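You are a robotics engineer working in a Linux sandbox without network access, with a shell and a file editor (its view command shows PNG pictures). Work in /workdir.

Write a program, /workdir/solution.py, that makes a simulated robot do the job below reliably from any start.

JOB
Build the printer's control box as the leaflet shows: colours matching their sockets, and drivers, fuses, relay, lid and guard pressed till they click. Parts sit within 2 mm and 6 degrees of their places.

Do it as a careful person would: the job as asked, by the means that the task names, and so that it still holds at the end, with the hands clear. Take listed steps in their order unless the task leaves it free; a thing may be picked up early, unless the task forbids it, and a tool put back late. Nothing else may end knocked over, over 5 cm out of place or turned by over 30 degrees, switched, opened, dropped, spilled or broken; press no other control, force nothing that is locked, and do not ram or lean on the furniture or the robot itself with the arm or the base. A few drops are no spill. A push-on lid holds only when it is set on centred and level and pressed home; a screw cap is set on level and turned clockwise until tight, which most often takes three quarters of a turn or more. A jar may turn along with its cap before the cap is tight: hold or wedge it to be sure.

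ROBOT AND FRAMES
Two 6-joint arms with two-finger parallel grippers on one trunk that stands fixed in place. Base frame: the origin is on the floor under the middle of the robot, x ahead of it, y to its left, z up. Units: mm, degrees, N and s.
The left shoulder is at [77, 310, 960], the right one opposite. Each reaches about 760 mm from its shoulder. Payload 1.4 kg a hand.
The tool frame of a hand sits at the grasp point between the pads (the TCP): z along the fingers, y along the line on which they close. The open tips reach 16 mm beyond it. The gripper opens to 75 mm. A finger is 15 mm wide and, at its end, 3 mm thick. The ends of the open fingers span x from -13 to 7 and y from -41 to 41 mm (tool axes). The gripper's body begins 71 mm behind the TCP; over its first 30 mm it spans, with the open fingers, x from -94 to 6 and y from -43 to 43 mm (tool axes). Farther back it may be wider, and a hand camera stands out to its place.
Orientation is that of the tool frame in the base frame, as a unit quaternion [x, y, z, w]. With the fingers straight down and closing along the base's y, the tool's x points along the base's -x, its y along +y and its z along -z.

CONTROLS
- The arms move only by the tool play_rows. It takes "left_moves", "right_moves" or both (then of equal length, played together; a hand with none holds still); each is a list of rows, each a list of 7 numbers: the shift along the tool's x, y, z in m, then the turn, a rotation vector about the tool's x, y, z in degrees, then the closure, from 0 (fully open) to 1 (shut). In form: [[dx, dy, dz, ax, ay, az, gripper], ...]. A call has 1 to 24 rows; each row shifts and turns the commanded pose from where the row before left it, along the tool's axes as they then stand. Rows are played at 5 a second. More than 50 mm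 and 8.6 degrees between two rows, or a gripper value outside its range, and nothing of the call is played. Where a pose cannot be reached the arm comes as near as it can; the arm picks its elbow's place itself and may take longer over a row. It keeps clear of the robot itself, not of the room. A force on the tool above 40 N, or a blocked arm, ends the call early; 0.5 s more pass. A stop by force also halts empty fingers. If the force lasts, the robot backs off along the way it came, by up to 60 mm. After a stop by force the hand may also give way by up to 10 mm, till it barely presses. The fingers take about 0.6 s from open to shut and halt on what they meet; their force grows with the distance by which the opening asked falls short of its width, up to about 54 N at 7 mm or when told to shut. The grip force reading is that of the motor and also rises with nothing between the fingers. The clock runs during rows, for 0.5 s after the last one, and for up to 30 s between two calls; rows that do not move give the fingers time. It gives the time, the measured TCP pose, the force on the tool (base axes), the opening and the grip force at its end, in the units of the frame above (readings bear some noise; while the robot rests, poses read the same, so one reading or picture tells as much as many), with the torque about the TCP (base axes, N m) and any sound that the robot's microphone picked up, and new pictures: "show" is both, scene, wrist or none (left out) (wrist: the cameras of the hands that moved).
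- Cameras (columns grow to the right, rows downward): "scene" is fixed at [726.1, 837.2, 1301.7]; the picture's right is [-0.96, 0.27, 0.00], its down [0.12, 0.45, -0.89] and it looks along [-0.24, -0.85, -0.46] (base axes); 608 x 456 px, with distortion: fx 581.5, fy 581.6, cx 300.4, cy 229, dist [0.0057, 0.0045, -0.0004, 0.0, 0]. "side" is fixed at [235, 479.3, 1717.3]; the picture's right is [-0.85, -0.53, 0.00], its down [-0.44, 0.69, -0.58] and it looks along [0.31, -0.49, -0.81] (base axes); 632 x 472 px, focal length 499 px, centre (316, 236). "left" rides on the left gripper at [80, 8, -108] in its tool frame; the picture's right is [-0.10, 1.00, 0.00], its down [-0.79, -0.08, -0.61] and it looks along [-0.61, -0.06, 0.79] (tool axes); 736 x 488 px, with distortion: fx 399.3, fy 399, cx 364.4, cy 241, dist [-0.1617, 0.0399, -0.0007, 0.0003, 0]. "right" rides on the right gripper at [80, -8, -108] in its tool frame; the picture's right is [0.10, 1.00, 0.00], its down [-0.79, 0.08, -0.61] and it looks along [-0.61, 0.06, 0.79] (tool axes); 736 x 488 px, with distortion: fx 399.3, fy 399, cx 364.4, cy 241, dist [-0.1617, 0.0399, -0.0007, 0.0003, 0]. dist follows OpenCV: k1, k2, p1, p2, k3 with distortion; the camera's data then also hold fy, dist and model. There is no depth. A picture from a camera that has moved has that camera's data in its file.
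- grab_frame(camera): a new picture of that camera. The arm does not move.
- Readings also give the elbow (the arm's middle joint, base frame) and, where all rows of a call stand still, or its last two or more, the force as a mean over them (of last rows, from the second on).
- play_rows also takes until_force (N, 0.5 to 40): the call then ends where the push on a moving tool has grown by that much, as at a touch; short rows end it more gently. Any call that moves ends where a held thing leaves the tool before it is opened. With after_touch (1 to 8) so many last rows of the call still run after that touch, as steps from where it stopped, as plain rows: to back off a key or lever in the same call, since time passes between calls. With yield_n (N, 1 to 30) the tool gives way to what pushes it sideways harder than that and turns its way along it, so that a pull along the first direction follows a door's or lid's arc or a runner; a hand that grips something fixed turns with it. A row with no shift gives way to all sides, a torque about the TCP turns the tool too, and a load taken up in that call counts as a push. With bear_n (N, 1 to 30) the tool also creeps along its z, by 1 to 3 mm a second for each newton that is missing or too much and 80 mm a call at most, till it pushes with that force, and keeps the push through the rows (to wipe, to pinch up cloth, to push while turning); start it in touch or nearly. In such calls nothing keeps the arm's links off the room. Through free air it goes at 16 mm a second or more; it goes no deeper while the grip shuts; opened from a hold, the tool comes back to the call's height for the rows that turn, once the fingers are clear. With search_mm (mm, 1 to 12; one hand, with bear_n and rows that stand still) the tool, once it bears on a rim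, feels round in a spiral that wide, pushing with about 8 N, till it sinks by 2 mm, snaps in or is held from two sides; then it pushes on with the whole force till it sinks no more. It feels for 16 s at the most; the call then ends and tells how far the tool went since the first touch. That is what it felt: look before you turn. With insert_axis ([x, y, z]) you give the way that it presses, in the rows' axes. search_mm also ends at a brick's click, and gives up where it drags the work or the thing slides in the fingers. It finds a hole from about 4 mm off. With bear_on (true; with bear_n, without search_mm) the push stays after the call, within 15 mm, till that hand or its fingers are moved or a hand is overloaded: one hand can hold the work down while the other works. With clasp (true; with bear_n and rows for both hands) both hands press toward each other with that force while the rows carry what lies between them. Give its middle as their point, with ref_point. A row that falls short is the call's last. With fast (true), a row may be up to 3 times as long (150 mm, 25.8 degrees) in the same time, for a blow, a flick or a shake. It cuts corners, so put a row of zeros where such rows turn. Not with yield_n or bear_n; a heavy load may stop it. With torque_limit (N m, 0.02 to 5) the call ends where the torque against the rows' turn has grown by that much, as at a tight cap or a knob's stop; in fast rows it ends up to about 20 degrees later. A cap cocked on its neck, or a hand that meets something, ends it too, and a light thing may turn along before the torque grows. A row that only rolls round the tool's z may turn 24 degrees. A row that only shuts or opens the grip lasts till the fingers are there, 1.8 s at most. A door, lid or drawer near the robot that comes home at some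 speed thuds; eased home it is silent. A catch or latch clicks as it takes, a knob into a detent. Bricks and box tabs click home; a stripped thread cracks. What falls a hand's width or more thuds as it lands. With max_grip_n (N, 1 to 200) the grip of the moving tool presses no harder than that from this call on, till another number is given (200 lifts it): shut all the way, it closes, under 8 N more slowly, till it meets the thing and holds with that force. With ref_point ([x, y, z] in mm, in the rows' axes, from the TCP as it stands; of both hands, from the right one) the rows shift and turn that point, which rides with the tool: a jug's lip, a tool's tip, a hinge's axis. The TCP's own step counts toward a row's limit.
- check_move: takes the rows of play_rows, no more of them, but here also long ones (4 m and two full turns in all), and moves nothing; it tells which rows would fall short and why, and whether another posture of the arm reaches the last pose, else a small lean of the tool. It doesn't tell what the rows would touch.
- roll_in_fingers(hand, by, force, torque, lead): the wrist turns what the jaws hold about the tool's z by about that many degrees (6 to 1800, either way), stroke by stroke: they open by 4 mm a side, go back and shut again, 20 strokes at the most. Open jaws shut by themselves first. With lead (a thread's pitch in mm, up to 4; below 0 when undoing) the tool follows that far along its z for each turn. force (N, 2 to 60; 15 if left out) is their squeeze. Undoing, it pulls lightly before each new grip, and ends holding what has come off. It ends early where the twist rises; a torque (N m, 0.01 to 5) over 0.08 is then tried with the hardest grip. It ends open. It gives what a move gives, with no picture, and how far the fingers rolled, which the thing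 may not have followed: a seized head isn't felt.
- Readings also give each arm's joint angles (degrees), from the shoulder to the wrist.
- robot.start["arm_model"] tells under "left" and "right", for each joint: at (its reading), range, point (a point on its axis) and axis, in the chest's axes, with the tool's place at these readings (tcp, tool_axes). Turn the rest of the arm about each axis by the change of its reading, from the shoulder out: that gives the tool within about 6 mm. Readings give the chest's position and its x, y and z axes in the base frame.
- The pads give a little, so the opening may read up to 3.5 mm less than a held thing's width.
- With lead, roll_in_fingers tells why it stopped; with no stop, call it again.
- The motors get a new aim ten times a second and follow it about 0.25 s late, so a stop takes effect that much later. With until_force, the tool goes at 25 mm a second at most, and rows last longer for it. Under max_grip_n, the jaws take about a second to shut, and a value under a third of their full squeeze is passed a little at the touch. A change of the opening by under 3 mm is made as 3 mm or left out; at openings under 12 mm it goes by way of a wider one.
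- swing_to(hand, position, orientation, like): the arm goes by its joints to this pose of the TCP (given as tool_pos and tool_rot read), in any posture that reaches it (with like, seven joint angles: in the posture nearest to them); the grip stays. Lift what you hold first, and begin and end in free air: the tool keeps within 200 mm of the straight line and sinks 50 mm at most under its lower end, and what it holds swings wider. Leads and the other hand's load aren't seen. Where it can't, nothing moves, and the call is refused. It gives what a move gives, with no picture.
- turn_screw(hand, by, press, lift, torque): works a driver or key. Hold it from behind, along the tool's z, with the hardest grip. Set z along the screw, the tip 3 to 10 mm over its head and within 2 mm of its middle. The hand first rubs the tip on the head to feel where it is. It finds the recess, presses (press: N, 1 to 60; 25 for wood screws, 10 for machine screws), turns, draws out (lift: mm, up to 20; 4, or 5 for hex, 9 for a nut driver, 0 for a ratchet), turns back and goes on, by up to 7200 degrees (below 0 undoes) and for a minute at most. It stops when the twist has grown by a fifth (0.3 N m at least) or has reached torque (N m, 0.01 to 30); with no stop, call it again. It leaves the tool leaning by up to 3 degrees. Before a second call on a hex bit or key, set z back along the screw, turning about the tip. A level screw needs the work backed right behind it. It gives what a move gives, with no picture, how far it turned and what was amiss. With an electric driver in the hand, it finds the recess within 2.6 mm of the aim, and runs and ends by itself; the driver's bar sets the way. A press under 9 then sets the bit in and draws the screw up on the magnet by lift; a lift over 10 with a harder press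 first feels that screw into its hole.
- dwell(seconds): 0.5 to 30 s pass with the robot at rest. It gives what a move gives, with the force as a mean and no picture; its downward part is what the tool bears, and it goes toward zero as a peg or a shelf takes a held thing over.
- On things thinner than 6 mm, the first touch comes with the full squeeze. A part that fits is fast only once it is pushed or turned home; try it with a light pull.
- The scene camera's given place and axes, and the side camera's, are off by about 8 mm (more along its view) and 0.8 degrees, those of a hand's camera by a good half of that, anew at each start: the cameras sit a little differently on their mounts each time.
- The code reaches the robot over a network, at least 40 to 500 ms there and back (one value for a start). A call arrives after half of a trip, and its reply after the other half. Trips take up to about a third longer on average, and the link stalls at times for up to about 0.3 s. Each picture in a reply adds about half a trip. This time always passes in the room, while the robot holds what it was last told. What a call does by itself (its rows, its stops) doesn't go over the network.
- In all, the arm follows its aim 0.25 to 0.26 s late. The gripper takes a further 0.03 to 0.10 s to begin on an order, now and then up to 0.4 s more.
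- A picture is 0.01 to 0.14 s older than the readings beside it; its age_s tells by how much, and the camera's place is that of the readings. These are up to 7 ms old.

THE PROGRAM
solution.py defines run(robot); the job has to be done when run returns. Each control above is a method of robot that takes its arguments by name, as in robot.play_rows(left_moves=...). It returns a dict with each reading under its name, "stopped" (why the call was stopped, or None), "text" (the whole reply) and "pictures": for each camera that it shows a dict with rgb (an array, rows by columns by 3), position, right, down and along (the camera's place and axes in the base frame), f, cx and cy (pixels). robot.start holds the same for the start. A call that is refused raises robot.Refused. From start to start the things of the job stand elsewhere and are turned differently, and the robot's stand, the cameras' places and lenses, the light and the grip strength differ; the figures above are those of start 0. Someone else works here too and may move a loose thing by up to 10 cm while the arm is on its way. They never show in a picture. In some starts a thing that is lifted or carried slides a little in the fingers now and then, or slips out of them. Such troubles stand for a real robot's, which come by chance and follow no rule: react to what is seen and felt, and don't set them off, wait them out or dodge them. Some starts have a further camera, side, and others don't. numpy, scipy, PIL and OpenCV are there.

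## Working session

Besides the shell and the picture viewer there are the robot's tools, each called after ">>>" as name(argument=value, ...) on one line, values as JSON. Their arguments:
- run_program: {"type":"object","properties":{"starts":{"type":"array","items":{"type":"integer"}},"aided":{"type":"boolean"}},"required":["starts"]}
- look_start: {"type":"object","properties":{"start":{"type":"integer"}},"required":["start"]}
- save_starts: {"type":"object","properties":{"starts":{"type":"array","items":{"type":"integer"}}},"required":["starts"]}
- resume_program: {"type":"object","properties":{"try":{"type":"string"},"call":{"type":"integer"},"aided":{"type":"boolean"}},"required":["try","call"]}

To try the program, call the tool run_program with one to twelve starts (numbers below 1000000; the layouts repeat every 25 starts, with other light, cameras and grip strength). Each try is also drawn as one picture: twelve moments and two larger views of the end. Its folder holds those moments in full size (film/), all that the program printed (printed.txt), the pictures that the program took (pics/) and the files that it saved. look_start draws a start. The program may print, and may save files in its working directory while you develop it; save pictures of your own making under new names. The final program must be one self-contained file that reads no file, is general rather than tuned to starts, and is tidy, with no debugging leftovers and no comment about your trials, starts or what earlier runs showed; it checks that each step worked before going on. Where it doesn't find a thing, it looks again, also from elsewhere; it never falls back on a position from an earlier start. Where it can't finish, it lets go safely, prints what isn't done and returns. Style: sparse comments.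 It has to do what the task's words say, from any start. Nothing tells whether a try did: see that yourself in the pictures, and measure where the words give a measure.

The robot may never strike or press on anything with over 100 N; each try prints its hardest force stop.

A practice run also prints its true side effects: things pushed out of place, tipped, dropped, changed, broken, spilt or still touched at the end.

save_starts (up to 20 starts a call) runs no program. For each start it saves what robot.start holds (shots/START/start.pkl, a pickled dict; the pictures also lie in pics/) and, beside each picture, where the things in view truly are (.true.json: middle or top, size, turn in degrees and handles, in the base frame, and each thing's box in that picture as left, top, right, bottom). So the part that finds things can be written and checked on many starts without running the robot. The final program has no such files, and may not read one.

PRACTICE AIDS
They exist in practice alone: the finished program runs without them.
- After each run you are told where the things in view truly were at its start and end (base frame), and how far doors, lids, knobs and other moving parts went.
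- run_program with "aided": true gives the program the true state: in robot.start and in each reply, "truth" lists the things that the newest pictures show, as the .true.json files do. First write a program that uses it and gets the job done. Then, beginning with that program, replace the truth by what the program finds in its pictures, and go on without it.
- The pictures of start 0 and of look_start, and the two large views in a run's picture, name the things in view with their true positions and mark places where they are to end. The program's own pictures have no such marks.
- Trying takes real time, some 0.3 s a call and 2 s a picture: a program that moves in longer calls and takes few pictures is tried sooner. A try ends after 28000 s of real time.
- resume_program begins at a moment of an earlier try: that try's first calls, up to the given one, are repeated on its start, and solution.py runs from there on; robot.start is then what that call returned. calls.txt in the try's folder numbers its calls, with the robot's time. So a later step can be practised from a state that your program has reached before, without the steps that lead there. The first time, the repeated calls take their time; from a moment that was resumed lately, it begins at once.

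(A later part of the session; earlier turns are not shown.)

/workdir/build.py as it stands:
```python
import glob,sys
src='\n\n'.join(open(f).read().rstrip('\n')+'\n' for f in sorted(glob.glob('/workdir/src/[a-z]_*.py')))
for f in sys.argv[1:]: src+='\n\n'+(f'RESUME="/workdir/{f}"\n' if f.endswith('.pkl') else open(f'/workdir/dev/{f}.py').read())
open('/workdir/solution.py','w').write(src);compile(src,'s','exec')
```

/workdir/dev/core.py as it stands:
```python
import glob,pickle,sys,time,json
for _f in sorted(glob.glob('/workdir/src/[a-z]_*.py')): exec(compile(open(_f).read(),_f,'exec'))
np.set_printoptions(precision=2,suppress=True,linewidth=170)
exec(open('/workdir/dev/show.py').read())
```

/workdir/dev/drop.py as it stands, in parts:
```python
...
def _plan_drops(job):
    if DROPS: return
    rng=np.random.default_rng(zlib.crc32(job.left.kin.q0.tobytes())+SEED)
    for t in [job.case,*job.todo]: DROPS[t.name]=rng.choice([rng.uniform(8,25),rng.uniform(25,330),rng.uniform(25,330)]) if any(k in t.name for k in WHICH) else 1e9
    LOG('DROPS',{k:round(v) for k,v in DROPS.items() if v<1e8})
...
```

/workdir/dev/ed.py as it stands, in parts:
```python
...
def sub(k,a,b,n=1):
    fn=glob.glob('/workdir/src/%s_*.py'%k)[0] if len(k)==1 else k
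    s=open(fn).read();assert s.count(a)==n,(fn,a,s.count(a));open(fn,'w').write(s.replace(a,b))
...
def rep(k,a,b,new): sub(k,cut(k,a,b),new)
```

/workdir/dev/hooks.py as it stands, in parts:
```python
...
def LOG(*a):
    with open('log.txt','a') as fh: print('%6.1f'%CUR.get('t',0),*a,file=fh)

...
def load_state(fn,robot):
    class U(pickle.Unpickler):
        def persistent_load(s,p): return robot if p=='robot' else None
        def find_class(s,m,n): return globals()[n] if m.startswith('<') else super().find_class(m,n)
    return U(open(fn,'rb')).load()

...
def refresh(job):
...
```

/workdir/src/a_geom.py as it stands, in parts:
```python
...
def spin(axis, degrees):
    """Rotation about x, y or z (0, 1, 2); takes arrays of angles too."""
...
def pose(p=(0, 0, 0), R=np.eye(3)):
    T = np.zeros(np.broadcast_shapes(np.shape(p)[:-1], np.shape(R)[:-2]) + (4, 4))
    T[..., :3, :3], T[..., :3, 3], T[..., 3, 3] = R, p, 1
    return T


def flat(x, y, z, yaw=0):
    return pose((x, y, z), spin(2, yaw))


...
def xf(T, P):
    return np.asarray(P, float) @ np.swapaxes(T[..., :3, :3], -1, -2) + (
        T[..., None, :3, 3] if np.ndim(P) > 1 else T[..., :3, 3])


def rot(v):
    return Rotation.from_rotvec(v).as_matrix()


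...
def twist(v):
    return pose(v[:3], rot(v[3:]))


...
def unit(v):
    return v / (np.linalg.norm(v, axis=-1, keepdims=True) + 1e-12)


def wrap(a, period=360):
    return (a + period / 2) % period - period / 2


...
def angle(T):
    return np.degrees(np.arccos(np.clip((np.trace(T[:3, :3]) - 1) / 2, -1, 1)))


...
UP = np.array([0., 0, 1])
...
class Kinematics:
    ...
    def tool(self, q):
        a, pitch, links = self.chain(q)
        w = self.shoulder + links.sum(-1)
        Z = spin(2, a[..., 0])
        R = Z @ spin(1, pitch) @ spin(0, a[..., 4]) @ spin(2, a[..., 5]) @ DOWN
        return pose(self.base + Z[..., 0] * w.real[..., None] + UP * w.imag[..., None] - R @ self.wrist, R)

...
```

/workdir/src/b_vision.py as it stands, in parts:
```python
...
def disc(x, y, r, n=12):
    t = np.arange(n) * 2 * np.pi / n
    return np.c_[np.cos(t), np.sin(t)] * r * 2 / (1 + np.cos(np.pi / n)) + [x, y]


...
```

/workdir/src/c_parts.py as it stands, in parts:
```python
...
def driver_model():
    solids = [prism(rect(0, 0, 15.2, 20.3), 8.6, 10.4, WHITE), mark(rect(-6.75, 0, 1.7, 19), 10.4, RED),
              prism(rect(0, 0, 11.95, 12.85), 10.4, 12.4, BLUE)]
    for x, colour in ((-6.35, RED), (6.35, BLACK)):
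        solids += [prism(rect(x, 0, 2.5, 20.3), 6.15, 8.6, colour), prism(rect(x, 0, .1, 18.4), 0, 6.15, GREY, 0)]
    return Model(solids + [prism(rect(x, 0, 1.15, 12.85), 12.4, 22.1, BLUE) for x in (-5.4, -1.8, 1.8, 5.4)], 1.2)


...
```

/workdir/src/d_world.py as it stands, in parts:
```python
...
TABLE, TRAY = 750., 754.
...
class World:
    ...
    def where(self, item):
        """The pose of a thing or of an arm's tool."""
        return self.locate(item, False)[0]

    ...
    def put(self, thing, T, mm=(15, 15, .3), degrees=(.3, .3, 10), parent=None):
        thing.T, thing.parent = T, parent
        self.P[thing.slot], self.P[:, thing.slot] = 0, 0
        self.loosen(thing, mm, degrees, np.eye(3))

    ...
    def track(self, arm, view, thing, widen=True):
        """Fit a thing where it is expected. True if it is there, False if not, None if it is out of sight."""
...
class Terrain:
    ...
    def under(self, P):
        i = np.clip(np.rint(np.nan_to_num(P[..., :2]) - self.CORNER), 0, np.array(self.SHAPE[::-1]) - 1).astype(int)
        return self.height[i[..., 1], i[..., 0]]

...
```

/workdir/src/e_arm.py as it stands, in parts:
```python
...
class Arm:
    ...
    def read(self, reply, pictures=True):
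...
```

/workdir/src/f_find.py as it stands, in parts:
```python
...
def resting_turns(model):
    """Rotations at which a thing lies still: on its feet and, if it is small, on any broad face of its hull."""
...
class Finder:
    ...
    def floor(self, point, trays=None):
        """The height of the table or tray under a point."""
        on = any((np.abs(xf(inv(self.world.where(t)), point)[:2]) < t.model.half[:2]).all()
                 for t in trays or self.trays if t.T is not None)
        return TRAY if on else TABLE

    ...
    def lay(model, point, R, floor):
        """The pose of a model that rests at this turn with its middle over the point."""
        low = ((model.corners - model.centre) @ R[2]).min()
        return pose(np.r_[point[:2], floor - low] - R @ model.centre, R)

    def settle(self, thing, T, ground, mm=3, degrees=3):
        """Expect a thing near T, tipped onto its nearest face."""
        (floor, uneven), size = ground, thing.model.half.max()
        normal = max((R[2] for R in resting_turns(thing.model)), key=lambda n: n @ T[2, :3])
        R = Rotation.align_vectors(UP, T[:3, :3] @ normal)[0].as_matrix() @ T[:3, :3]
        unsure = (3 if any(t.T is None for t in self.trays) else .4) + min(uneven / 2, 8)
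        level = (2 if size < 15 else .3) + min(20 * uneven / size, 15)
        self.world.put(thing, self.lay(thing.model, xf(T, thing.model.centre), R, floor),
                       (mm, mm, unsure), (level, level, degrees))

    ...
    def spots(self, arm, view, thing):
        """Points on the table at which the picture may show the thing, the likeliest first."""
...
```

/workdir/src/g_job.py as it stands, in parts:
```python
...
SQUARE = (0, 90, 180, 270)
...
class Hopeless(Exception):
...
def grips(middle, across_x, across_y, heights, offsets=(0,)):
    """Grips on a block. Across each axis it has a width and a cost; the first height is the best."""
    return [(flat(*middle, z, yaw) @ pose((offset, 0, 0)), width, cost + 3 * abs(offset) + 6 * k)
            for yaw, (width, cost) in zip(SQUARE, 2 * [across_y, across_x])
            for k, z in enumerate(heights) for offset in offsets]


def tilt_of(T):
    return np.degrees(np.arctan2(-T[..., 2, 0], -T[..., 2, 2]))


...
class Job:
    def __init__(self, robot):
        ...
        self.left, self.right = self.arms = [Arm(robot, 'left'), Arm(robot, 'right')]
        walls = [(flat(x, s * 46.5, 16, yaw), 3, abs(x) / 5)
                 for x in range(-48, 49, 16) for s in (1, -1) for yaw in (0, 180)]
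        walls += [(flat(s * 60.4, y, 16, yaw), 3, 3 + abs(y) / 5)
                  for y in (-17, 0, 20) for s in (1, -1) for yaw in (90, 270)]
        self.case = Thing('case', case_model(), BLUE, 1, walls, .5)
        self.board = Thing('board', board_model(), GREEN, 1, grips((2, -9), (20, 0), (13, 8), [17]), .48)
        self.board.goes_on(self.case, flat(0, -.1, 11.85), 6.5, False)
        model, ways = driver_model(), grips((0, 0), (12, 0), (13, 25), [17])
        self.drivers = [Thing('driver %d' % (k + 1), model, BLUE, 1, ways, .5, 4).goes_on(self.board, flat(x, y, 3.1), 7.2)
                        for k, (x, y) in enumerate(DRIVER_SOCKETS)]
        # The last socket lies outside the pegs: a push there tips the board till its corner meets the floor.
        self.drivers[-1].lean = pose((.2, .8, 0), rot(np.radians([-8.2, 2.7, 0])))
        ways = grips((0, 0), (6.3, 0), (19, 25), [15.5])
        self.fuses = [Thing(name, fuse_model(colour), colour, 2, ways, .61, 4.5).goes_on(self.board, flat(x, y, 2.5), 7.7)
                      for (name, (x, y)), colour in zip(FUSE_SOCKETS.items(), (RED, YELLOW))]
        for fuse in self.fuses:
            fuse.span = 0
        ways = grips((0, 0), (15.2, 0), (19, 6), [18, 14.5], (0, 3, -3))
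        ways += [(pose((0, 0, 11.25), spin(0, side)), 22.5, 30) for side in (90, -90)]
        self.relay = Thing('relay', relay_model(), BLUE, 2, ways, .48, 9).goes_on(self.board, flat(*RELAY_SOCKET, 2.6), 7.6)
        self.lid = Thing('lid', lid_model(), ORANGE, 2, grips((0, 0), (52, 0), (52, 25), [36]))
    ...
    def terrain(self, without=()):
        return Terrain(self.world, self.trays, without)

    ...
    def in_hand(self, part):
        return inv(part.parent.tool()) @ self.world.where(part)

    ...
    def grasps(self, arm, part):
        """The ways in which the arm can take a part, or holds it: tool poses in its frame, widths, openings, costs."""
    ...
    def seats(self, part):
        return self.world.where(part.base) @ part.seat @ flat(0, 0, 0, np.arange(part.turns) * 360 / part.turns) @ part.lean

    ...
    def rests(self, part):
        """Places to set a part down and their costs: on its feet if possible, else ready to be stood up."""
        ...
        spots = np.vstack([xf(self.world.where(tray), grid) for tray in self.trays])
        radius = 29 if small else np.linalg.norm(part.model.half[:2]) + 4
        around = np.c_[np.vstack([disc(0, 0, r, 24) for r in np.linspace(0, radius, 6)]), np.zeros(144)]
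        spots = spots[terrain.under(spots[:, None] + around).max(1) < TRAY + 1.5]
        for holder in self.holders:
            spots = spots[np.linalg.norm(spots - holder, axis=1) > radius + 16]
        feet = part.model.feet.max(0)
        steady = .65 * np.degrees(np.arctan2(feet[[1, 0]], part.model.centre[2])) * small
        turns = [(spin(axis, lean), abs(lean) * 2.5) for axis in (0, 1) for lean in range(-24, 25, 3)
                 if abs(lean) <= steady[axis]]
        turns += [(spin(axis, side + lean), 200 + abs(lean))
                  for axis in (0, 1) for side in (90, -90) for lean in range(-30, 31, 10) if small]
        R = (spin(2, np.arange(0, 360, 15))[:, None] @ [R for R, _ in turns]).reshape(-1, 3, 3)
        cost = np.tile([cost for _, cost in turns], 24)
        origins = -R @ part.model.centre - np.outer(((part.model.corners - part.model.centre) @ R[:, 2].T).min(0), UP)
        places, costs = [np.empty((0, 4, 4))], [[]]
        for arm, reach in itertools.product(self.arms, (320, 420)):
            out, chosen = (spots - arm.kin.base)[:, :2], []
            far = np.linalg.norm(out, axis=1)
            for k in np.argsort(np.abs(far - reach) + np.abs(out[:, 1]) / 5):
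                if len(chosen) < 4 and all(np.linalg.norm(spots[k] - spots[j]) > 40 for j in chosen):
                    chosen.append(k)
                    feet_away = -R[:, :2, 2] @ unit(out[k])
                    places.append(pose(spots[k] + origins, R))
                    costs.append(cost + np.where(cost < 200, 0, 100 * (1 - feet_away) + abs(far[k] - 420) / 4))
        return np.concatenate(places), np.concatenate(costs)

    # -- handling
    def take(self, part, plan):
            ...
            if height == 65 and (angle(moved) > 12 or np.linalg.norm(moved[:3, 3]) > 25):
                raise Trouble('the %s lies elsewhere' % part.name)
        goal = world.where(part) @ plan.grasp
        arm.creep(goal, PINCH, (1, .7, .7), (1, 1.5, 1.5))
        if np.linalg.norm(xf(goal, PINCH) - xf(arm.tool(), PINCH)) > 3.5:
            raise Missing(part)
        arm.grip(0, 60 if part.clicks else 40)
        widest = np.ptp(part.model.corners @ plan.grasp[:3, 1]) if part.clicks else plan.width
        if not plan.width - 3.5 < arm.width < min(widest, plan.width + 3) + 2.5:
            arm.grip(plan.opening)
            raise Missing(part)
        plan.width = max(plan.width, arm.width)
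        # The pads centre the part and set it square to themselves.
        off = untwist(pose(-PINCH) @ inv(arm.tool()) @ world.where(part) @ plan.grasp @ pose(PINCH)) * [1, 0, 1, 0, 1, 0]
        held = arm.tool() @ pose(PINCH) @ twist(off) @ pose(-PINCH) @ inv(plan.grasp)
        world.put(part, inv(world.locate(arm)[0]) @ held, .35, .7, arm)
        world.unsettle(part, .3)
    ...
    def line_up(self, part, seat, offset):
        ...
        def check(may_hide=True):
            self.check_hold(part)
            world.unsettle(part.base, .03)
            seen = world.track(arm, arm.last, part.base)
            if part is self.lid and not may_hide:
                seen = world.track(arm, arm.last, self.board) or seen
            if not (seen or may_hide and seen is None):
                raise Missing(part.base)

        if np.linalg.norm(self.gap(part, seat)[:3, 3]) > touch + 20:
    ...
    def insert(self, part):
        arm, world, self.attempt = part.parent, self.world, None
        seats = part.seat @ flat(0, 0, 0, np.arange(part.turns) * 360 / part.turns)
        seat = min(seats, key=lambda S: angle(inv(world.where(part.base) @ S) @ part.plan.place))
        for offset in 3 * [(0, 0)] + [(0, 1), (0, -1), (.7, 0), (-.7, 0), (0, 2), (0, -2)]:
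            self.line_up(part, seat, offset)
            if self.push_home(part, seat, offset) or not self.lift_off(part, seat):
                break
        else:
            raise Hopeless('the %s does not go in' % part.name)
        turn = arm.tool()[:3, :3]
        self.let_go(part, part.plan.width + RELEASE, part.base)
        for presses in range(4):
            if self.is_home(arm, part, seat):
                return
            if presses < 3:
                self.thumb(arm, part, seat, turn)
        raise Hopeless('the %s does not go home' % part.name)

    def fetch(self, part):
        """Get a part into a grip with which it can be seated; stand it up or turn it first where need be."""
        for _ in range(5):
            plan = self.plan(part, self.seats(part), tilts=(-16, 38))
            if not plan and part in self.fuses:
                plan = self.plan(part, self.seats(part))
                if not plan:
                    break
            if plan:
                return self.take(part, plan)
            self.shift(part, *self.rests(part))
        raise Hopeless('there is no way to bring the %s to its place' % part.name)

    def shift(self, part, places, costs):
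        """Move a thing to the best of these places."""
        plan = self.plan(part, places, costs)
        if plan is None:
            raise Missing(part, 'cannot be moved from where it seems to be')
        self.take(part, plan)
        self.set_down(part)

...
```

```bash
cd /workdir; cat dev/ed.py; cat > /tmp/e1.py <<'E'
exec(open('/workdir/dev/ed.py').read())
sub('g','''    """Grips on a block. Across each axis it has a width and a cost; the first height is the best."""
    return [(flat(*middle, z, yaw) @ pose((offset, 0, 0)), width, cost + 3 * abs(offset) + 6 * k)
            for yaw, (width, cost) in zip(SQUARE, 2 * [across_y, across_x])
''','''    """Grips on a block. Across each axis it has a width and a cost, or None; the first height is the best."""
    return [(flat(*middle, z, yaw) @ pose((offset, 0, 0)), way[0], way[1] + 3 * abs(offset) + 6 * k)
            for yaw, way in zip(SQUARE, 2 * [across_y, across_x]) if way
''')
sub('g','''        model, ways = driver_model(), grips((0, 0), (12, 0), (13, 25), [17])
''','''        model, ways = driver_model(), grips((0, 0), (12, 0), None, [17]) + grips((0, 0), (15.2, 25), (20.3, 25), [11])
''')
sub('g','''        # The last socket lies outside the pegs: a push there tips the board till its corner meets the floor.
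        self.drivers[-1].lean = pose((.2, .8, 0), rot(np.radians([-8.2, 2.7, 0])))
''','''        # A push outside the pegs tips the board till its corner meets the floor. One socket is outside, one on the edge.
        for driver, share in zip(self.drivers[2:], (.5, 1)):
            driver.lean = twist(share * np.r_[.2, .8, 0, np.radians([-8.2, 2.7, 0])])
''')
sub('g','''        if not plan.width - 3.5 < arm.width < min(widest, plan.width + 3) + 2.5:''','''        if not plan.width - 3.5 < arm.width < widest + 2.5:''')
sub('g','''            if part is self.lid and not may_hide:
                seen = world.track(arm, arm.last, self.board) or seen
''','''            if part is self.lid and not may_hide:
                seen = world.track(arm, arm.last, self.board) or seen
            elif part.base is self.board and (not seen or tilt_of(arm.tool()) > 40):
                seen = world.track(arm, arm.last, self.case) or seen
''')
sub('g','''        for offset in 3 * [(0, 0)] + [(0, 1), (0, -1), (.7, 0), (-.7, 0), (0, 2), (0, -2)]:
''','''        x, y = self.in_hand(part)[1, :2]
        for along, across in 2 * [(0, 0)] + [(1, 0), (-1, 0), (0, .7), (0, -.7), (2, 0), (-2, 0), (0, 0)]:
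            offset = across * x - along * y, across * y + along * x
''')
sub('g','''            if not plan and part in self.fuses:
                plan = self.plan(part, self.seats(part))
                if not plan:
                    break
''','''            if not plan and part in self.fuses:
                plan = self.plan(part, self.seats(part))
''')
sub('g','''        turns = [(spin(axis, lean), abs(lean) * 2.5) for axis in (0, 1) for lean in range(-24, 25, 3)
''','''        stands = feet[:2].min() > 1
        turns = [(spin(axis, lean), abs(lean) * 2.5 + 500 * (not stands)) for axis in (0, 1) for lean in range(-24, 25, 3)
''')
sub('g','''                    feet_away = -R[:, :2, 2] @ unit(out[k])
                    places.append(pose(spots[k] + origins, R))
                    costs.append(cost + np.where(cost < 200, 0, 100 * (1 - feet_away) + abs(far[k] - 420) / 4))
''','''                    askew = 1 + R[:, :2, 2] @ unit(out[k]) * (1 if stands else -1)
                    places.append(pose(spots[k] + origins, R))
                    costs.append(cost + np.where(cost < 200, 0, 100 * askew + abs(far[k] - 420) / 4))
''')
E
python /tmp/e1.py; grep -n "def twist" -A8 src/a_geom.py; grep -n "feet" src/b_vision.py; cat dev/t46.py | head -50
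```

```text
import glob
def sub(k,a,b,n=1):
    fn=glob.glob('/workdir/src/%s_*.py'%k)[0] if len(k)==1 else k
    s=open(fn).read();assert s.count(a)==n,(fn,a,s.count(a));open(fn,'w').write(s.replace(a,b))
def cut(k,a,b):
    fn=glob.glob('/workdir/src/%s_*.py'%k)[0];s=open(fn).read();i=s.index(a);j=s.index(b,i) if b else len(s);return s[i:j]
def rep(k,a,b,new): sub(k,cut(k,a,b),new)
63:def twist(v):
64-    return pose(v[:3], rot(v[3:]))
65-
66-
67-def untwist(T):
68-    return np.concatenate([T[..., :3, 3], rotvec(T[..., :3, :3])], -1)
69-
70-
71-def adjoint(T):
125:        self.feet = self.corners[self.corners[:, 2] < corners[:, 2].min() + .5]
exec(open('/workdir/dev/lib.py').read());_e=err
exec(open('/workdir/dev/hooks.py').read());LOG=print;CUR['dt']=0
for fn in sys.argv[1:]:
    job=refresh(load_state(fn,None));p=job.todo[0]
    r=job.plan(p,job.seats(p),tilts=(-16,38))
    if r: print(r.opening,inv(r.grasp)[:3,3])
```

```bash
cd /workdir; python build.py; cat > dev/t49.py <<'E'
exec(open('/workdir/dev/lib.py').read());_e=err
exec(open('/workdir/dev/hooks.py').read());LOG=lambda *a:None;CUR['dt']=0
import glob
rng=np.random.default_rng(0)
for fn in sys.argv[1:]:
    job=refresh(load_state(fn,None));p=job.todo[0];out=[]
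    for k in range(6):
        tray=max(job.trays,key=lambda t:t.T[1,3]*(-1 if 'relay' in fn else 1))
        for _ in range(99):
            pt=xf(tray.T,np.r_[rng.uniform(-150,150),rng.uniform(-85,85),0])
            if job.terrain([p]).under(pt[:2]+np.vstack([disc(0,0,r,12) for r in (5,12,20)])).max()<TRAY+1: break
        Rs=[R for R in resting_turns(p.model) if R[2,2]<.9]
        R=Rs[rng.integers(len(Rs))] if 'fuse' not in fn or k>3 else max(Rs,key=lambda R:R[2,0])
        job.world.put(p,job.finder.lay(p.model,pt,spin(2,rng.uniform(0,360))@R,TRAY));s='up%s:'%R[2].round(0).astype(int)
        for n in range(5):
            r=job.plan(p,job.seats(p),tilts=(-16,38))
            if not r and p in job.fuses: r=job.plan(p,job.seats(p))
            last=bool(r)
            if not r: r=job.plan(p,*job.rests(p))
            if not r: s+=' NONE';break
            s+=' %s%.0f/%.0f'%(r.arm.name[0],tilt_of(p.T@r.grasp),tilt_of(r.place@r.grasp))
            if last: s+=' OK';break
            job.finder.settle(p,r.place,(TRAY,0))
        out.append(s)
    print(fn[5:]);print('   '+'\n   '.join(out))
E
python dev/t49.py runs/031_start9/state*fuse.pkl runs/030_start{4,21,14}/state*fuse.pkl
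```

```text
031_start9/state_294_redfuse.pkl
   up[1 0 0]: l0/6 l-27/57 OK
   up[1 0 0]: l6/-0 l6/-0 l6/-0 l6/-0 l6/-0
   up[1 0 0]: l0/6 l-27/57 OK
   up[1 0 0]: l6/-0 l6/-0 l6/-0 l6/-0 l6/-0
   up[0 1 0]: l6/6 l6/6 l6/6 l6/6 l6/6
   up[ 0 -1  0]: l-13/56 OK
031_start9/state_312_yellowfuse.pkl
   up[1 0 0]: l6/-0 l6/-0 l6/-0 l6/-0 l6/-0
   up[1 0 0]: l6/-0 l6/-0 l6/-0 l6/-0 l6/-0
   up[1 0 0]: l6/-0 l6/-0 l6/-0 l6/-0 l6/-0
   up[1 0 0]: l6/-0 l6/-0 l6/-0 l6/-0 l6/-0
   up[ 0 -1  0]: l-16/53 OK
   up[ 0 -1  0]: l55/-16 OK
030_start4/state_233_redfuse.pkl
   up[1 0 0]: l18/12 l6/-0 l6/-0 l6/-0 l6/-0
   up[1 0 0]: l6/-0 l6/-0 l6/-0 l6/-0 l6/-0
   up[1 0 0]: l6/-0 l6/-0 l6/-0 l6/-0 l6/-0
   up[1 0 0]: l12/8 l-30/54 OK
   up[ 0  0 -1]: l-30/50 l6/6 l6/6 l6/6 l6/6
   up[ 0 -1  0]: l26/6 l6/6 l6/6 l6/6 l6/6
030_start4/state_255_yellowfuse.pkl
   up[1 0 0]: l6/-0 l6/-0 l6/-0 l6/-0 l6/-0
   up[1 0 0]: l6/-0 l6/-0 l6/-0 l6/-0 l6/-0
   up[1 0 0]: l0/6 l-30/54 OK
   up[1 0 0]: l0/6 l-30/54 OK
   up[ 0  0 -1]: l48/-32 l6/6 l6/6 l6/6 l6/6
   up[-1  0  0]: l6/-0 l6/-0 l6/-0 l6/-0 l6/-0
030_start21/state_207_redfuse.pkl
   up[1 0 0]: l6/-0 l6/-0 l6/-0 l6/-0 l6/-0
   up[1 0 0]: l0/6 l-30/55 OK
   up[1 0 0]: l-30/55 OK
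   up[1 0 0]: l0/6 l-30/55 OK
   up[-1  0  0]: l0/6 l-30/55 OK
   up[-1  0  0]: l6/-0 l6/-0 l6/-0 l6/-0 l6/-0
030_start21/state_231_yellowfuse.pkl
   up[1 0 0]: l6/-0 l6/-0 l6/-0 l6/-0 l6/-0
   up[1 0 0]: l-30/55 OK
   up[1 0 0]: l6/-0 l6/-0 l6/-0 l6/-0 l6/-0
   up[1 0 0]: l0/6 l-30/55 OK
   up[0 1 0]: r54/-36 OK
   up[ 0 -1  0]: l-22/48 OK
030_start14/state_196_redfuse.pkl
   up[1 0 0]: l6/-0 l6/-0 l6/-0 l6/-0 l6/-0
   up[1 0 0]: l6/-0 l6/-0 l6/-0 l6/-0 l6/-0
   up[1 0 0]: l0/6 l6/-0 l6/-0 l6/-0 l6/-0
   up[1 0 0]: l-30/54 OK
   up[0 1 0]: l-34/36 OK
   up[ 0  0 -1]: l-12/48 l6/6 l6/6 l6/6 l6/6
030_start14/state_220_yellowfuse.pkl
   up[1 0 0]: l-30/54 OK
   up[1 0 0]: l0/6 l6/-0 l6/-0 l6/-0 l6/-0
   up[1 0 0]: l0/6 l6/-0 l6/-0 l6/-0 l6/-0
   up[1 0 0]: l-0/-6 l6/-0 l6/-0 l6/-0 l6/-0
   up[1 0 0]: l6/-0 l6/-0 l6/-0 l6/-0 l6/-0
   up[ 0 -1  0]: l-19/51 OK
```

```bash
cd /workdir; cat > /tmp/e2.py <<'E'
exec(open('/workdir/dev/ed.py').read())
rep('g','''    def fetch(self, part):''','''    def shift(self''','''    def seating(self, part):
        """A plan to seat a part in one grip, or None. A fallen fuse cannot be stood up, so it goes in from the side."""
        if part not in self.fuses:
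            return self.plan(part, self.seats(part), tilts=(-16, 38))
        for steepest, lean in ((46, 0), (50, 5), (50, -5), (52, 10), (52, -10), (58, 10), (58, -10)):
            part.lean = pose(R=spin(1, lean))
            if plan := self.plan(part, self.seats(part), tilts=(-40, steepest)):
                return plan
        return None

    def fetch(self, part):
        """Get a part into a grip with which it can be seated; stand it up or turn it first where need be."""
        for _ in range(5):
            if plan := self.seating(part):
                return self.take(part, plan)
            self.shift(part, *self.rests(part))
        raise Hopeless('there is no way to bring the %s to its place' % part.name)

''')
sub('/workdir/dev/t49.py','''            r=job.plan(p,job.seats(p),tilts=(-16,38))
            if not r and p in job.fuses: r=job.plan(p,job.seats(p))
''','''            r=job.seating(p)
''')
sub('/workdir/dev/t49.py',"s+=' OK'","s+=' OK lean %.0f'%angle(p.lean)")
E
python /tmp/e2.py; python build.py; time python dev/t49.py runs/031_start9/state*fuse.pkl runs/030_start{4,21,14}/state*fuse.pkl
```

```text
031_start9/state_294_redfuse.pkl
   up[1 0 0]: l0/6 l-30/49 OK lean 5
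   up[1 0 0]: l6/-0 l6/-0 l6/-0 l6/-0 l6/-0
   up[1 0 0]: l0/6 l-30/49 OK lean 5
   up[1 0 0]: l6/-0 l6/-0 l6/-0 l6/-0 l6/-0
   up[0 1 0]: l6/6 l6/6 l6/6 l6/6 l6/6
   up[ 0 -1  0]: l26/6 l6/6 l6/6 l6/6 l6/6
031_start9/state_312_yellowfuse.pkl
   up[1 0 0]: l6/-0 l6/-0 l6/-0 l6/-0 l6/-0
   up[1 0 0]: l6/-0 l6/-0 l6/-0 l6/-0 l6/-0
   up[1 0 0]: l-24/50 OK lean 10
   up[1 0 0]: l6/-0 l6/-0 l6/-0 l6/-0 l6/-0
   up[ 0 -1  0]: l14/-6 l6/6 l6/6 l6/6 l6/6
   up[ 0 -1  0]: l52/-19 OK lean 0
030_start4/state_233_redfuse.pkl
   up[1 0 0]: l18/12 l6/-0 l6/-0 l6/-0 l6/-0
   up[1 0 0]: l6/-0 l6/-0 l6/-0 l6/-0 l6/-0
   up[1 0 0]: l6/-0 l6/-0 l6/-0 l6/-0 l6/-0
   up[1 0 0]: l12/8 l-30/49 OK lean 5
   up[ 0  0 -1]: l-30/50 l6/6 l6/6 l6/6 l6/6
   up[ 0 -1  0]: l26/6 l6/6 l6/6 l6/6 l6/6
030_start4/state_255_yellowfuse.pkl
   up[1 0 0]: l6/-0 l6/-0 l6/-0 l6/-0 l6/-0
   up[1 0 0]: l-18/56 OK lean 10
   up[1 0 0]: l0/6 l-30/49 OK lean 5
   up[1 0 0]: l0/6 l-30/49 OK lean 5
   up[ 0  0 -1]: l48/-32 l6/6 l6/6 l6/6 l6/6
   up[-1  0  0]: l6/-0 l6/-0 l6/-0 l6/-0 l6/-0
030_start21/state_207_redfuse.pkl
   up[1 0 0]: l-27/48 OK lean 10
   up[1 0 0]: l0/6 l-30/50 OK lean 5
   up[1 0 0]: l-30/50 OK lean 5
   up[1 0 0]: l0/6 l-30/50 OK lean 5
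   up[-1  0  0]: l0/6 l-30/50 OK lean 5
   up[-1  0  0]: l6/-0 l6/-0 l6/-0 l6/-0 l6/-0
030_start21/state_231_yellowfuse.pkl
   up[1 0 0]: l6/-0 l6/-0 l6/-0 l6/-0 l6/-0
   up[1 0 0]: l-30/50 OK lean 5
   up[1 0 0]: l6/-0 l6/-0 l6/-0 l6/-0 l6/-0
   up[1 0 0]: l0/6 l-30/50 OK lean 5
   up[0 1 0]: r54/-36 OK lean 0
   up[ 0 -1  0]: l-25/45 OK lean 0
030_start14/state_196_redfuse.pkl
   up[1 0 0]: l6/-0 l6/-0 l6/-0 l6/-0 l6/-0
   up[1 0 0]: l6/-0 l6/-0 l6/-0 l6/-0 l6/-0
   up[1 0 0]: l0/6 l6/-0 l6/-0 l6/-0 l6/-0
   up[1 0 0]: l-30/49 OK lean 5
   up[0 1 0]: l-31/39 OK lean 0
   up[ 0  0 -1]: l-12/48 l6/6 l6/6 l6/6 l6/6
030_start14/state_220_yellowfuse.pkl
   up[1 0 0]: l-30/49 OK lean 5
   up[1 0 0]: l0/6 l6/-0 l6/-0 l6/-0 l6/-0
   up[1 0 0]: l0/6 l6/-0 l6/-0 l6/-0 l6/-0
   up[1 0 0]: l-0/-6 l6/-0 l6/-0 l6/-0 l6/-0
   up[1 0 0]: l6/-0 l6/-0 l6/-0 l6/-0 l6/-0
   up[ 0 -1  0]: l-28/42 OK lean 0
real	0m47.135s
user	0m46.380s
sys	0m0.920s
```

```bash
cd /workdir; cat > dev/t50.py <<'E'
exec(open('/workdir/dev/lib.py').read());_e=err
exec(open('/workdir/dev/hooks.py').read());LOG=lambda *a:None;CUR['dt']=0
job=refresh(load_state(sys.argv[1],None));p=job.todo[0]
R=max(resting_turns(p.model),key=lambda R:R[2,0]);arm=job.left
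for pt in ([400,300,0],[470,250,0],[480,330,0]):
  for yaw in range(0,360,20):
    job.world.put(p,job.finder.lay(p.model,np.array(pt,float),spin(2,yaw)@R,TRAY))
    g,w,o,c=job.grasps(arm,p);T=p.T@g;t=tilt_of(T);m=w>10
    r=job.seating(p);out=unit((p.T[:3,3]-arm.kin.base)[:2])
    yw=np.degrees(np.arctan2(*(-p.T[:2,2])[::-1])-np.arctan2(out[1],out[0]))
    rel=np.degrees(np.arccos(-g[m][:,2,2]))
    print(pt,'feet rel radial %4.0f'%wrap(yw),'least rel angle %.0f'%rel.min() if m.any() else '', r and (r.arm.name,round(tilt_of(p.T@r.grasp)),round(tilt_of(r.place@r.grasp)),angle(p.lean).round()))
E
python dev/t50.py runs/031_start9/state_294_redfuse.pkl
```

```text
[400, 300, 0] feet rel radial    0 least rel angle 57 None
[400, 300, 0] feet rel radial   19 least rel angle 108 None
[400, 300, 0] feet rel radial   39  None
[400, 300, 0] feet rel radial   59  None
[400, 300, 0] feet rel radial   78  None
[400, 300, 0] feet rel radial   98  None
[400, 300, 0] feet rel radial  119 least rel angle 54 ('left', -30, 49, np.float64(5.0))
[400, 300, 0] feet rel radial  139 least rel angle 54 ('left', -30, 49, np.float64(5.0))
[400, 300, 0] feet rel radial  159 least rel angle 54 ('left', -30, 49, np.float64(5.0))
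[400, 300, 0] feet rel radial -180 least rel angle 57 ('left', -24, 50, np.float64(10.0))
[400, 300, 0] feet rel radial -159 least rel angle 54 ('left', -30, 49, np.float64(5.0))
[400, 300, 0] feet rel radial -139 least rel angle 54 ('left', -30, 49, np.float64(5.0))
[400, 300, 0] feet rel radial -119 least rel angle 54 ('left', -30, 49, np.float64(5.0))
[400, 300, 0] feet rel radial  -98  None
[400, 300, 0] feet rel radial  -78  None
[400, 300, 0] feet rel radial  -59  None
[400, 300, 0] feet rel radial  -39  None
[400, 300, 0] feet rel radial  -19 least rel angle 108 None
[470, 250, 0] feet rel radial    7 least rel angle 57 None
[470, 250, 0] feet rel radial   26 least rel angle 57 None
[470, 250, 0] feet rel radial   46 least rel angle 57 None
[470, 250, 0] feet rel radial   66 least rel angle 57 ('left', -27, 47, np.float64(10.0))
[470, 250, 0] feet rel radial   86 least rel angle 54 ('left', -30, 49, np.float64(5.0))
[470, 250, 0] feet rel radial  106 least rel angle 54 ('left', -30, 49, np.float64(5.0))
[470, 250, 0] feet rel radial  126 least rel angle 60 ('left', -24, 50, np.float64(10.0))
[470, 250, 0] feet rel radial  146 least rel angle 66 ('left', -18, 56, np.float64(10.0))
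[470, 250, 0] feet rel radial  167 least rel angle 69 None
[470, 250, 0] feet rel radial -173 least rel angle 69 None
[470, 250, 0] feet rel radial -152 least rel angle 69 None
[470, 250, 0] feet rel radial -132 least rel angle 63 ('left', -18, 56, np.float64(10.0))
[470, 250, 0] feet rel radial -112 least rel angle 54 ('left', -30, 49, np.float64(5.0))
[470, 250, 0] feet rel radial  -92 least rel angle 54 ('left', -30, 49, np.float64(5.0))
[470, 250, 0] feet rel radial  -72 least rel angle 54 ('left', -30, 49, np.float64(5.0))
[470, 250, 0] feet rel radial  -52 least rel angle 54 ('left', -30, 49, np.float64(5.0))
[470, 250, 0] feet rel radial  -32 least rel angle 57 None
[470, 250, 0] feet rel radial  -13 least rel angle 57 None
[480, 330, 0] feet rel radial   -4 least rel angle 57 None
[480, 330, 0] feet rel radial   16 least rel angle 57 None
[480, 330, 0] feet rel radial   35 least rel angle 57 None
[480, 330, 0] feet rel radial   55 least rel angle 54 ('left', -30, 49, np.float64(5.0))
[480, 330, 0] feet rel radial   75 least rel angle 54 ('left', -30, 49, np.float64(5.0))
[480, 330, 0] feet rel radial   95 least rel angle 54 ('left', -30, 49, np.float64(5.0))
[480, 330, 0] feet rel radial  115 least rel angle 54 ('left', -30, 49, np.float64(5.0))
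[480, 330, 0] feet rel radial  135 least rel angle 66 ('left', -18, 56, np.float64(10.0))
[480, 330, 0] feet rel radial  155 least rel angle 69 None
[480, 330, 0] feet rel radial  176 least rel angle 72 None
[480, 330, 0] feet rel radial -164 least rel angle 72 None
[480, 330, 0] feet rel radial -143 least rel angle 69 None
[480, 330, 0] feet rel radial -123 least rel angle 60 ('left', -24, 50, np.float64(10.0))
[480, 330, 0] feet rel radial -103 least rel angle 57 ('left', -18, 56, np.float64(10.0))
[480, 330, 0] feet rel radial  -83 least rel angle 57 ('left', -24, 50, np.float64(10.0))
[480, 330, 0] feet rel radial  -63 least rel angle 57 ('left', -24, 50, np.float64(10.0))
[480, 330, 0] feet rel radial  -43 least rel angle 57 None
[480, 330, 0] feet rel radial  -24 least rel angle 57 None
```

```bash
cd /workdir; cat > /tmp/e3.py <<'E'
exec(open('/workdir/dev/ed.py').read())
sub('g','''askew = 1 + R[:, :2, 2] @ unit(out[k]) * (1 if stands else -1)''','''askew = np.abs(R[:, :2, 2] @ unit(out[k]) + (1 if stands else -.35))''')
rep('g','''    def seating(self, part):''','''    def fetch(self''','''    def seating(self, part):
        """A plan to seat a part in one grip, or None. A fallen fuse cannot be stood up, so it goes in from the side."""
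        return self.plan(part, self.seats(part), tilts=(-40, 58) if part in self.fuses else (-16, 38))

''')
E
python /tmp/e3.py; python build.py; time python dev/t49.py runs/031_start9/state*fuse.pkl runs/030_start{4,21,14,23}/state*fuse.pkl
```

```text
031_start9/state_294_redfuse.pkl
   up[1 0 0]: l0/6 l-30/54 OK lean 0
   up[1 0 0]: l6/-0 l-27/57 OK lean 0
   up[1 0 0]: l0/6 l-30/54 OK lean 0
   up[1 0 0]: l6/-0 l-27/57 OK lean 0
   up[0 1 0]: l6/6 l-33/56 OK lean 0
   up[ 0 -1  0]: l-13/56 OK lean 0
031_start9/state_312_yellowfuse.pkl
   up[1 0 0]: l6/-0 l6/-0 l6/-0 l6/-0 l6/-0
   up[1 0 0]: l6/-0 l6/-0 l6/-0 l6/-0 l6/-0
   up[1 0 0]: l6/-0 l6/-0 l6/-0 l6/-0 l6/-0
   up[1 0 0]: l6/-0 l6/-0 l6/-0 l6/-0 l6/-0
   up[ 0 -1  0]: l-16/53 OK lean 0
   up[ 0 -1  0]: l52/-19 OK lean 0
030_start4/state_233_redfuse.pkl
   up[1 0 0]: l18/12 l-30/54 OK lean 0
   up[1 0 0]: l6/-0 l-30/54 OK lean 0
   up[1 0 0]: l6/-0 l-30/54 OK lean 0
   up[1 0 0]: l9/5 l-30/54 OK lean 0
   up[ 0  0 -1]: l-30/50 l-33/56 OK lean 0
   up[ 0 -1  0]: l23/3 l-33/56 OK lean 0
030_start4/state_255_yellowfuse.pkl
   up[1 0 0]: l6/-0 l-30/54 OK lean 0
   up[1 0 0]: l6/-0 l-30/54 OK lean 0
   up[1 0 0]: l0/6 l-30/54 OK lean 0
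   up[1 0 0]: l0/6 l-30/54 OK lean 0
   up[ 0  0 -1]: l48/-32 l6/6 l-33/56 OK lean 0
   up[-1  0  0]: l6/-0 l-30/54 OK lean 0
030_start21/state_207_redfuse.pkl
   up[1 0 0]: l0/6 l6/-0 l6/-0 l6/-0 l6/-0
   up[1 0 0]: l0/6 l6/-0 l6/-0 l6/-0 l6/-0
   up[1 0 0]: l-30/55 OK lean 0
   up[1 0 0]: l0/6 l6/-0 l6/-0 l6/-0 l6/-0
   up[-1  0  0]: l0/6 l6/-0 l6/-0 l6/-0 l6/-0
   up[-1  0  0]: l6/-0 l6/-0 l6/-0 l6/-0 l6/-0
030_start21/state_231_yellowfuse.pkl
   up[1 0 0]: l6/-0 l6/-0 l6/-0 l6/-0 l6/-0
   up[1 0 0]: l-30/55 OK lean 0
   up[1 0 0]: l6/-0 l6/-0 l6/-0 l6/-0 l6/-0
   up[1 0 0]: l0/6 l6/-0 l6/-0 l6/-0 l6/-0
   up[0 1 0]: r54/-36 OK lean 0
   up[ 0 -1  0]: l-22/48 OK lean 0
030_start14/state_196_redfuse.pkl
   up[1 0 0]: l6/-0 l6/-0 l6/-0 l6/-0 l6/-0
   up[1 0 0]: l6/-0 l6/-0 l6/-0 l6/-0 l6/-0
   up[1 0 0]: l-3/3 l6/-0 l6/-0 l6/-0 l6/-0
   up[1 0 0]: l-30/54 OK lean 0
   up[0 1 0]: l-31/39 OK lean 0
   up[ 0  0 -1]: l-15/45 l6/6 r51/-39 OK lean 0
030_start14/state_220_yellowfuse.pkl
   up[1 0 0]: l-30/54 OK lean 0
   up[1 0 0]: l-3/3 l6/-0 l6/-0 l6/-0 l6/-0
   up[1 0 0]: l-3/3 l6/-0 l6/-0 l6/-0 l6/-0
   up[1 0 0]: l-3/3 l6/-0 l6/-0 l6/-0 l6/-0
   up[1 0 0]: l6/-0 l6/-0 l6/-0 l6/-0 l6/-0
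   up[ 0 -1  0]: l-19/51 OK lean 0
030_start23/state_214_redfuse.pkl
   up[1 0 0]: l-30/54 OK lean 0
   up[1 0 0]: l0/6 l-30/54 OK lean 0
   up[1 0 0]: l0/6 l-30/54 OK lean 0
   up[1 0 0]: l-30/54 OK lean 0
   up[0 1 0]: l-31/39 OK lean 0
   up[0 1 0]: l6/6 l6/6 l6/6 l6/6 l6/6
030_start23/state_238_yellowfuse.pkl
   up[1 0 0]: l6/-0 l6/-0 l6/-0 l6/-0 l6/-0
   up[1 0 0]: l0/6 l-30/54 OK lean 0
   up[1 0 0]: l-30/54 OK lean 0
   up[1 0 0]: l0/6 l-30/54 OK lean 0
   up[1 0 0]: l6/-0 l6/-0 l6/-0 l6/-0 l6/-0
   up[ 0  0 -1]: l39/-31 l-33/57 OK lean 0
real	0m24.071s
user	0m23.875s
sys	0m0.363s
```

```bash
cd /workdir; cat > /tmp/e4.py <<'E'
exec(open('/workdir/dev/ed.py').read())
rep('f','''    def settle(self''','''        unsure =''','''    def tipped(self, model, T, floor):
        """The pose in which a model comes to rest from T: on its nearest face."""
        normal = max((R[2] for R in resting_turns(model)), key=lambda n: n @ T[2, :3])
        R = Rotation.align_vectors(UP, T[:3, :3] @ normal)[0].as_matrix() @ T[:3, :3]
        return self.lay(model, xf(T, model.centre), R, floor)

    def settle(self, thing, T, ground, mm=3, degrees=3):
        """Expect a thing to rest near T."""
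        (floor, uneven), size = ground, thing.model.half.max()
''')
sub('f','''        self.world.put(thing, self.lay(thing.model, xf(T, thing.model.centre), R, floor),
                       (mm, mm, unsure), (level, level, degrees))''','''        self.world.put(thing, self.tipped(thing.model, T, floor), (mm, mm, unsure), (level, level, degrees))''')
sub('g','''        return np.concatenate(places), np.concatenate(costs)
''','''        places, costs = np.concatenate(places), np.concatenate(costs)
        if not stands:
            T, parent, part.parent = part.T, part.parent, None
            for k in np.argsort(costs)[:200]:
                part.T = self.finder.tipped(part.model, places[k], TRAY)
                costs[k] -= 150 * bool(self.seating(part))
            part.T, part.parent = T, parent
        return places, costs
''')
E
python /tmp/e4.py; python build.py; time python dev/t49.py runs/031_start9/state*yellowfuse.pkl runs/030_start{21,14,23}/state*fuse.pkl
```

```text
031_start9/state_312_yellowfuse.pkl
   up[1 0 0]: l0/6 l-30/54 OK lean 0
   up[1 0 0]: l6/-0 l-27/57 OK lean 0
   up[1 0 0]: l0/6 l-30/54 OK lean 0
   up[1 0 0]: l6/-0 l-27/57 OK lean 0
   up[0 1 0]: l6/6 l-33/56 OK lean 0
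   up[ 0 -1  0]: l-16/53 OK lean 0
030_start21/state_207_redfuse.pkl
   up[1 0 0]: l0/6 l-33/52 OK lean 0
   up[1 0 0]: l6/-0 l-33/52 OK lean 0
   up[1 0 0]: l-30/55 OK lean 0
   up[1 0 0]: l6/-0 l-33/52 OK lean 0
   up[0 1 0]: l52/-18 OK lean 0
   up[ 0 -1  0]: l-33/57 OK lean 0
030_start21/state_231_yellowfuse.pkl
   up[1 0 0]: l6/-0 l-33/52 OK lean 0
   up[1 0 0]: l0/6 l-33/52 OK lean 0
   up[1 0 0]: l0/6 l-33/52 OK lean 0
   up[1 0 0]: l6/-0 l-33/52 OK lean 0
   up[ 0  0 -1]: l-27/43 l6/6 l-33/57 OK lean 0
   up[ 0 -1  0]: l-22/48 OK lean 0
030_start14/state_196_redfuse.pkl
   up[1 0 0]: l-30/54 OK lean 0
   up[1 0 0]: l-30/54 OK lean 0
   up[1 0 0]: l-3/3 l-30/54 OK lean 0
   up[1 0 0]: r-30/54 OK lean 0
   up[ 0  0 -1]: l48/-32 r51/-39 OK lean 0
   up[-1  0  0]: l-3/3 l-30/54 OK lean 0
030_start14/state_220_yellowfuse.pkl
   up[1 0 0]: l-30/54 OK lean 0
   up[1 0 0]: l-3/3 l-30/54 OK lean 0
   up[1 0 0]: l-30/54 OK lean 0
   up[1 0 0]: l-30/54 OK lean 0
   up[-1  0  0]: l-3/3 l-30/54 OK lean 0
   up[-1  0  0]: l6/-0 l-30/54 OK lean 0
030_start23/state_214_redfuse.pkl
   up[1 0 0]: l9/3 l-30/54 OK lean 0
   up[1 0 0]: l-30/54 OK lean 0
   up[1 0 0]: l6/-0 l-30/54 OK lean 0
   up[1 0 0]: l0/6 l-30/54 OK lean 0
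   up[0 1 0]: l6/6 l-33/57 OK lean 0
   up[ 0 -1  0]: l-28/42 OK lean 0
030_start23/state_238_yellowfuse.pkl
   up[1 0 0]: l6/-0 l-30/54 OK lean 0
   up[1 0 0]: l0/6 l-30/54 OK lean 0
   up[1 0 0]: l0/6 l-30/54 OK lean 0
   up[1 0 0]: l-30/54 OK lean 0
   up[0 1 0]: l-31/39 OK lean 0
   up[ 0  0 -1]: l48/-32 l-33/57 OK lean 0
real	2m48.355s
user	2m45.008s
sys	0m2.749s
```

```bash
cd /workdir; sed -i "s/^SEED=.*/SEED=1;WHICH=('driver 2','fuse')/; s/rng.choice(\[rng.uniform(8,25),rng.uniform(25,330),rng.uniform(25,330)\])/rng.uniform(40,300)/" dev/drop.py; python build.py show hooks drop
```

```text
(no output)
```

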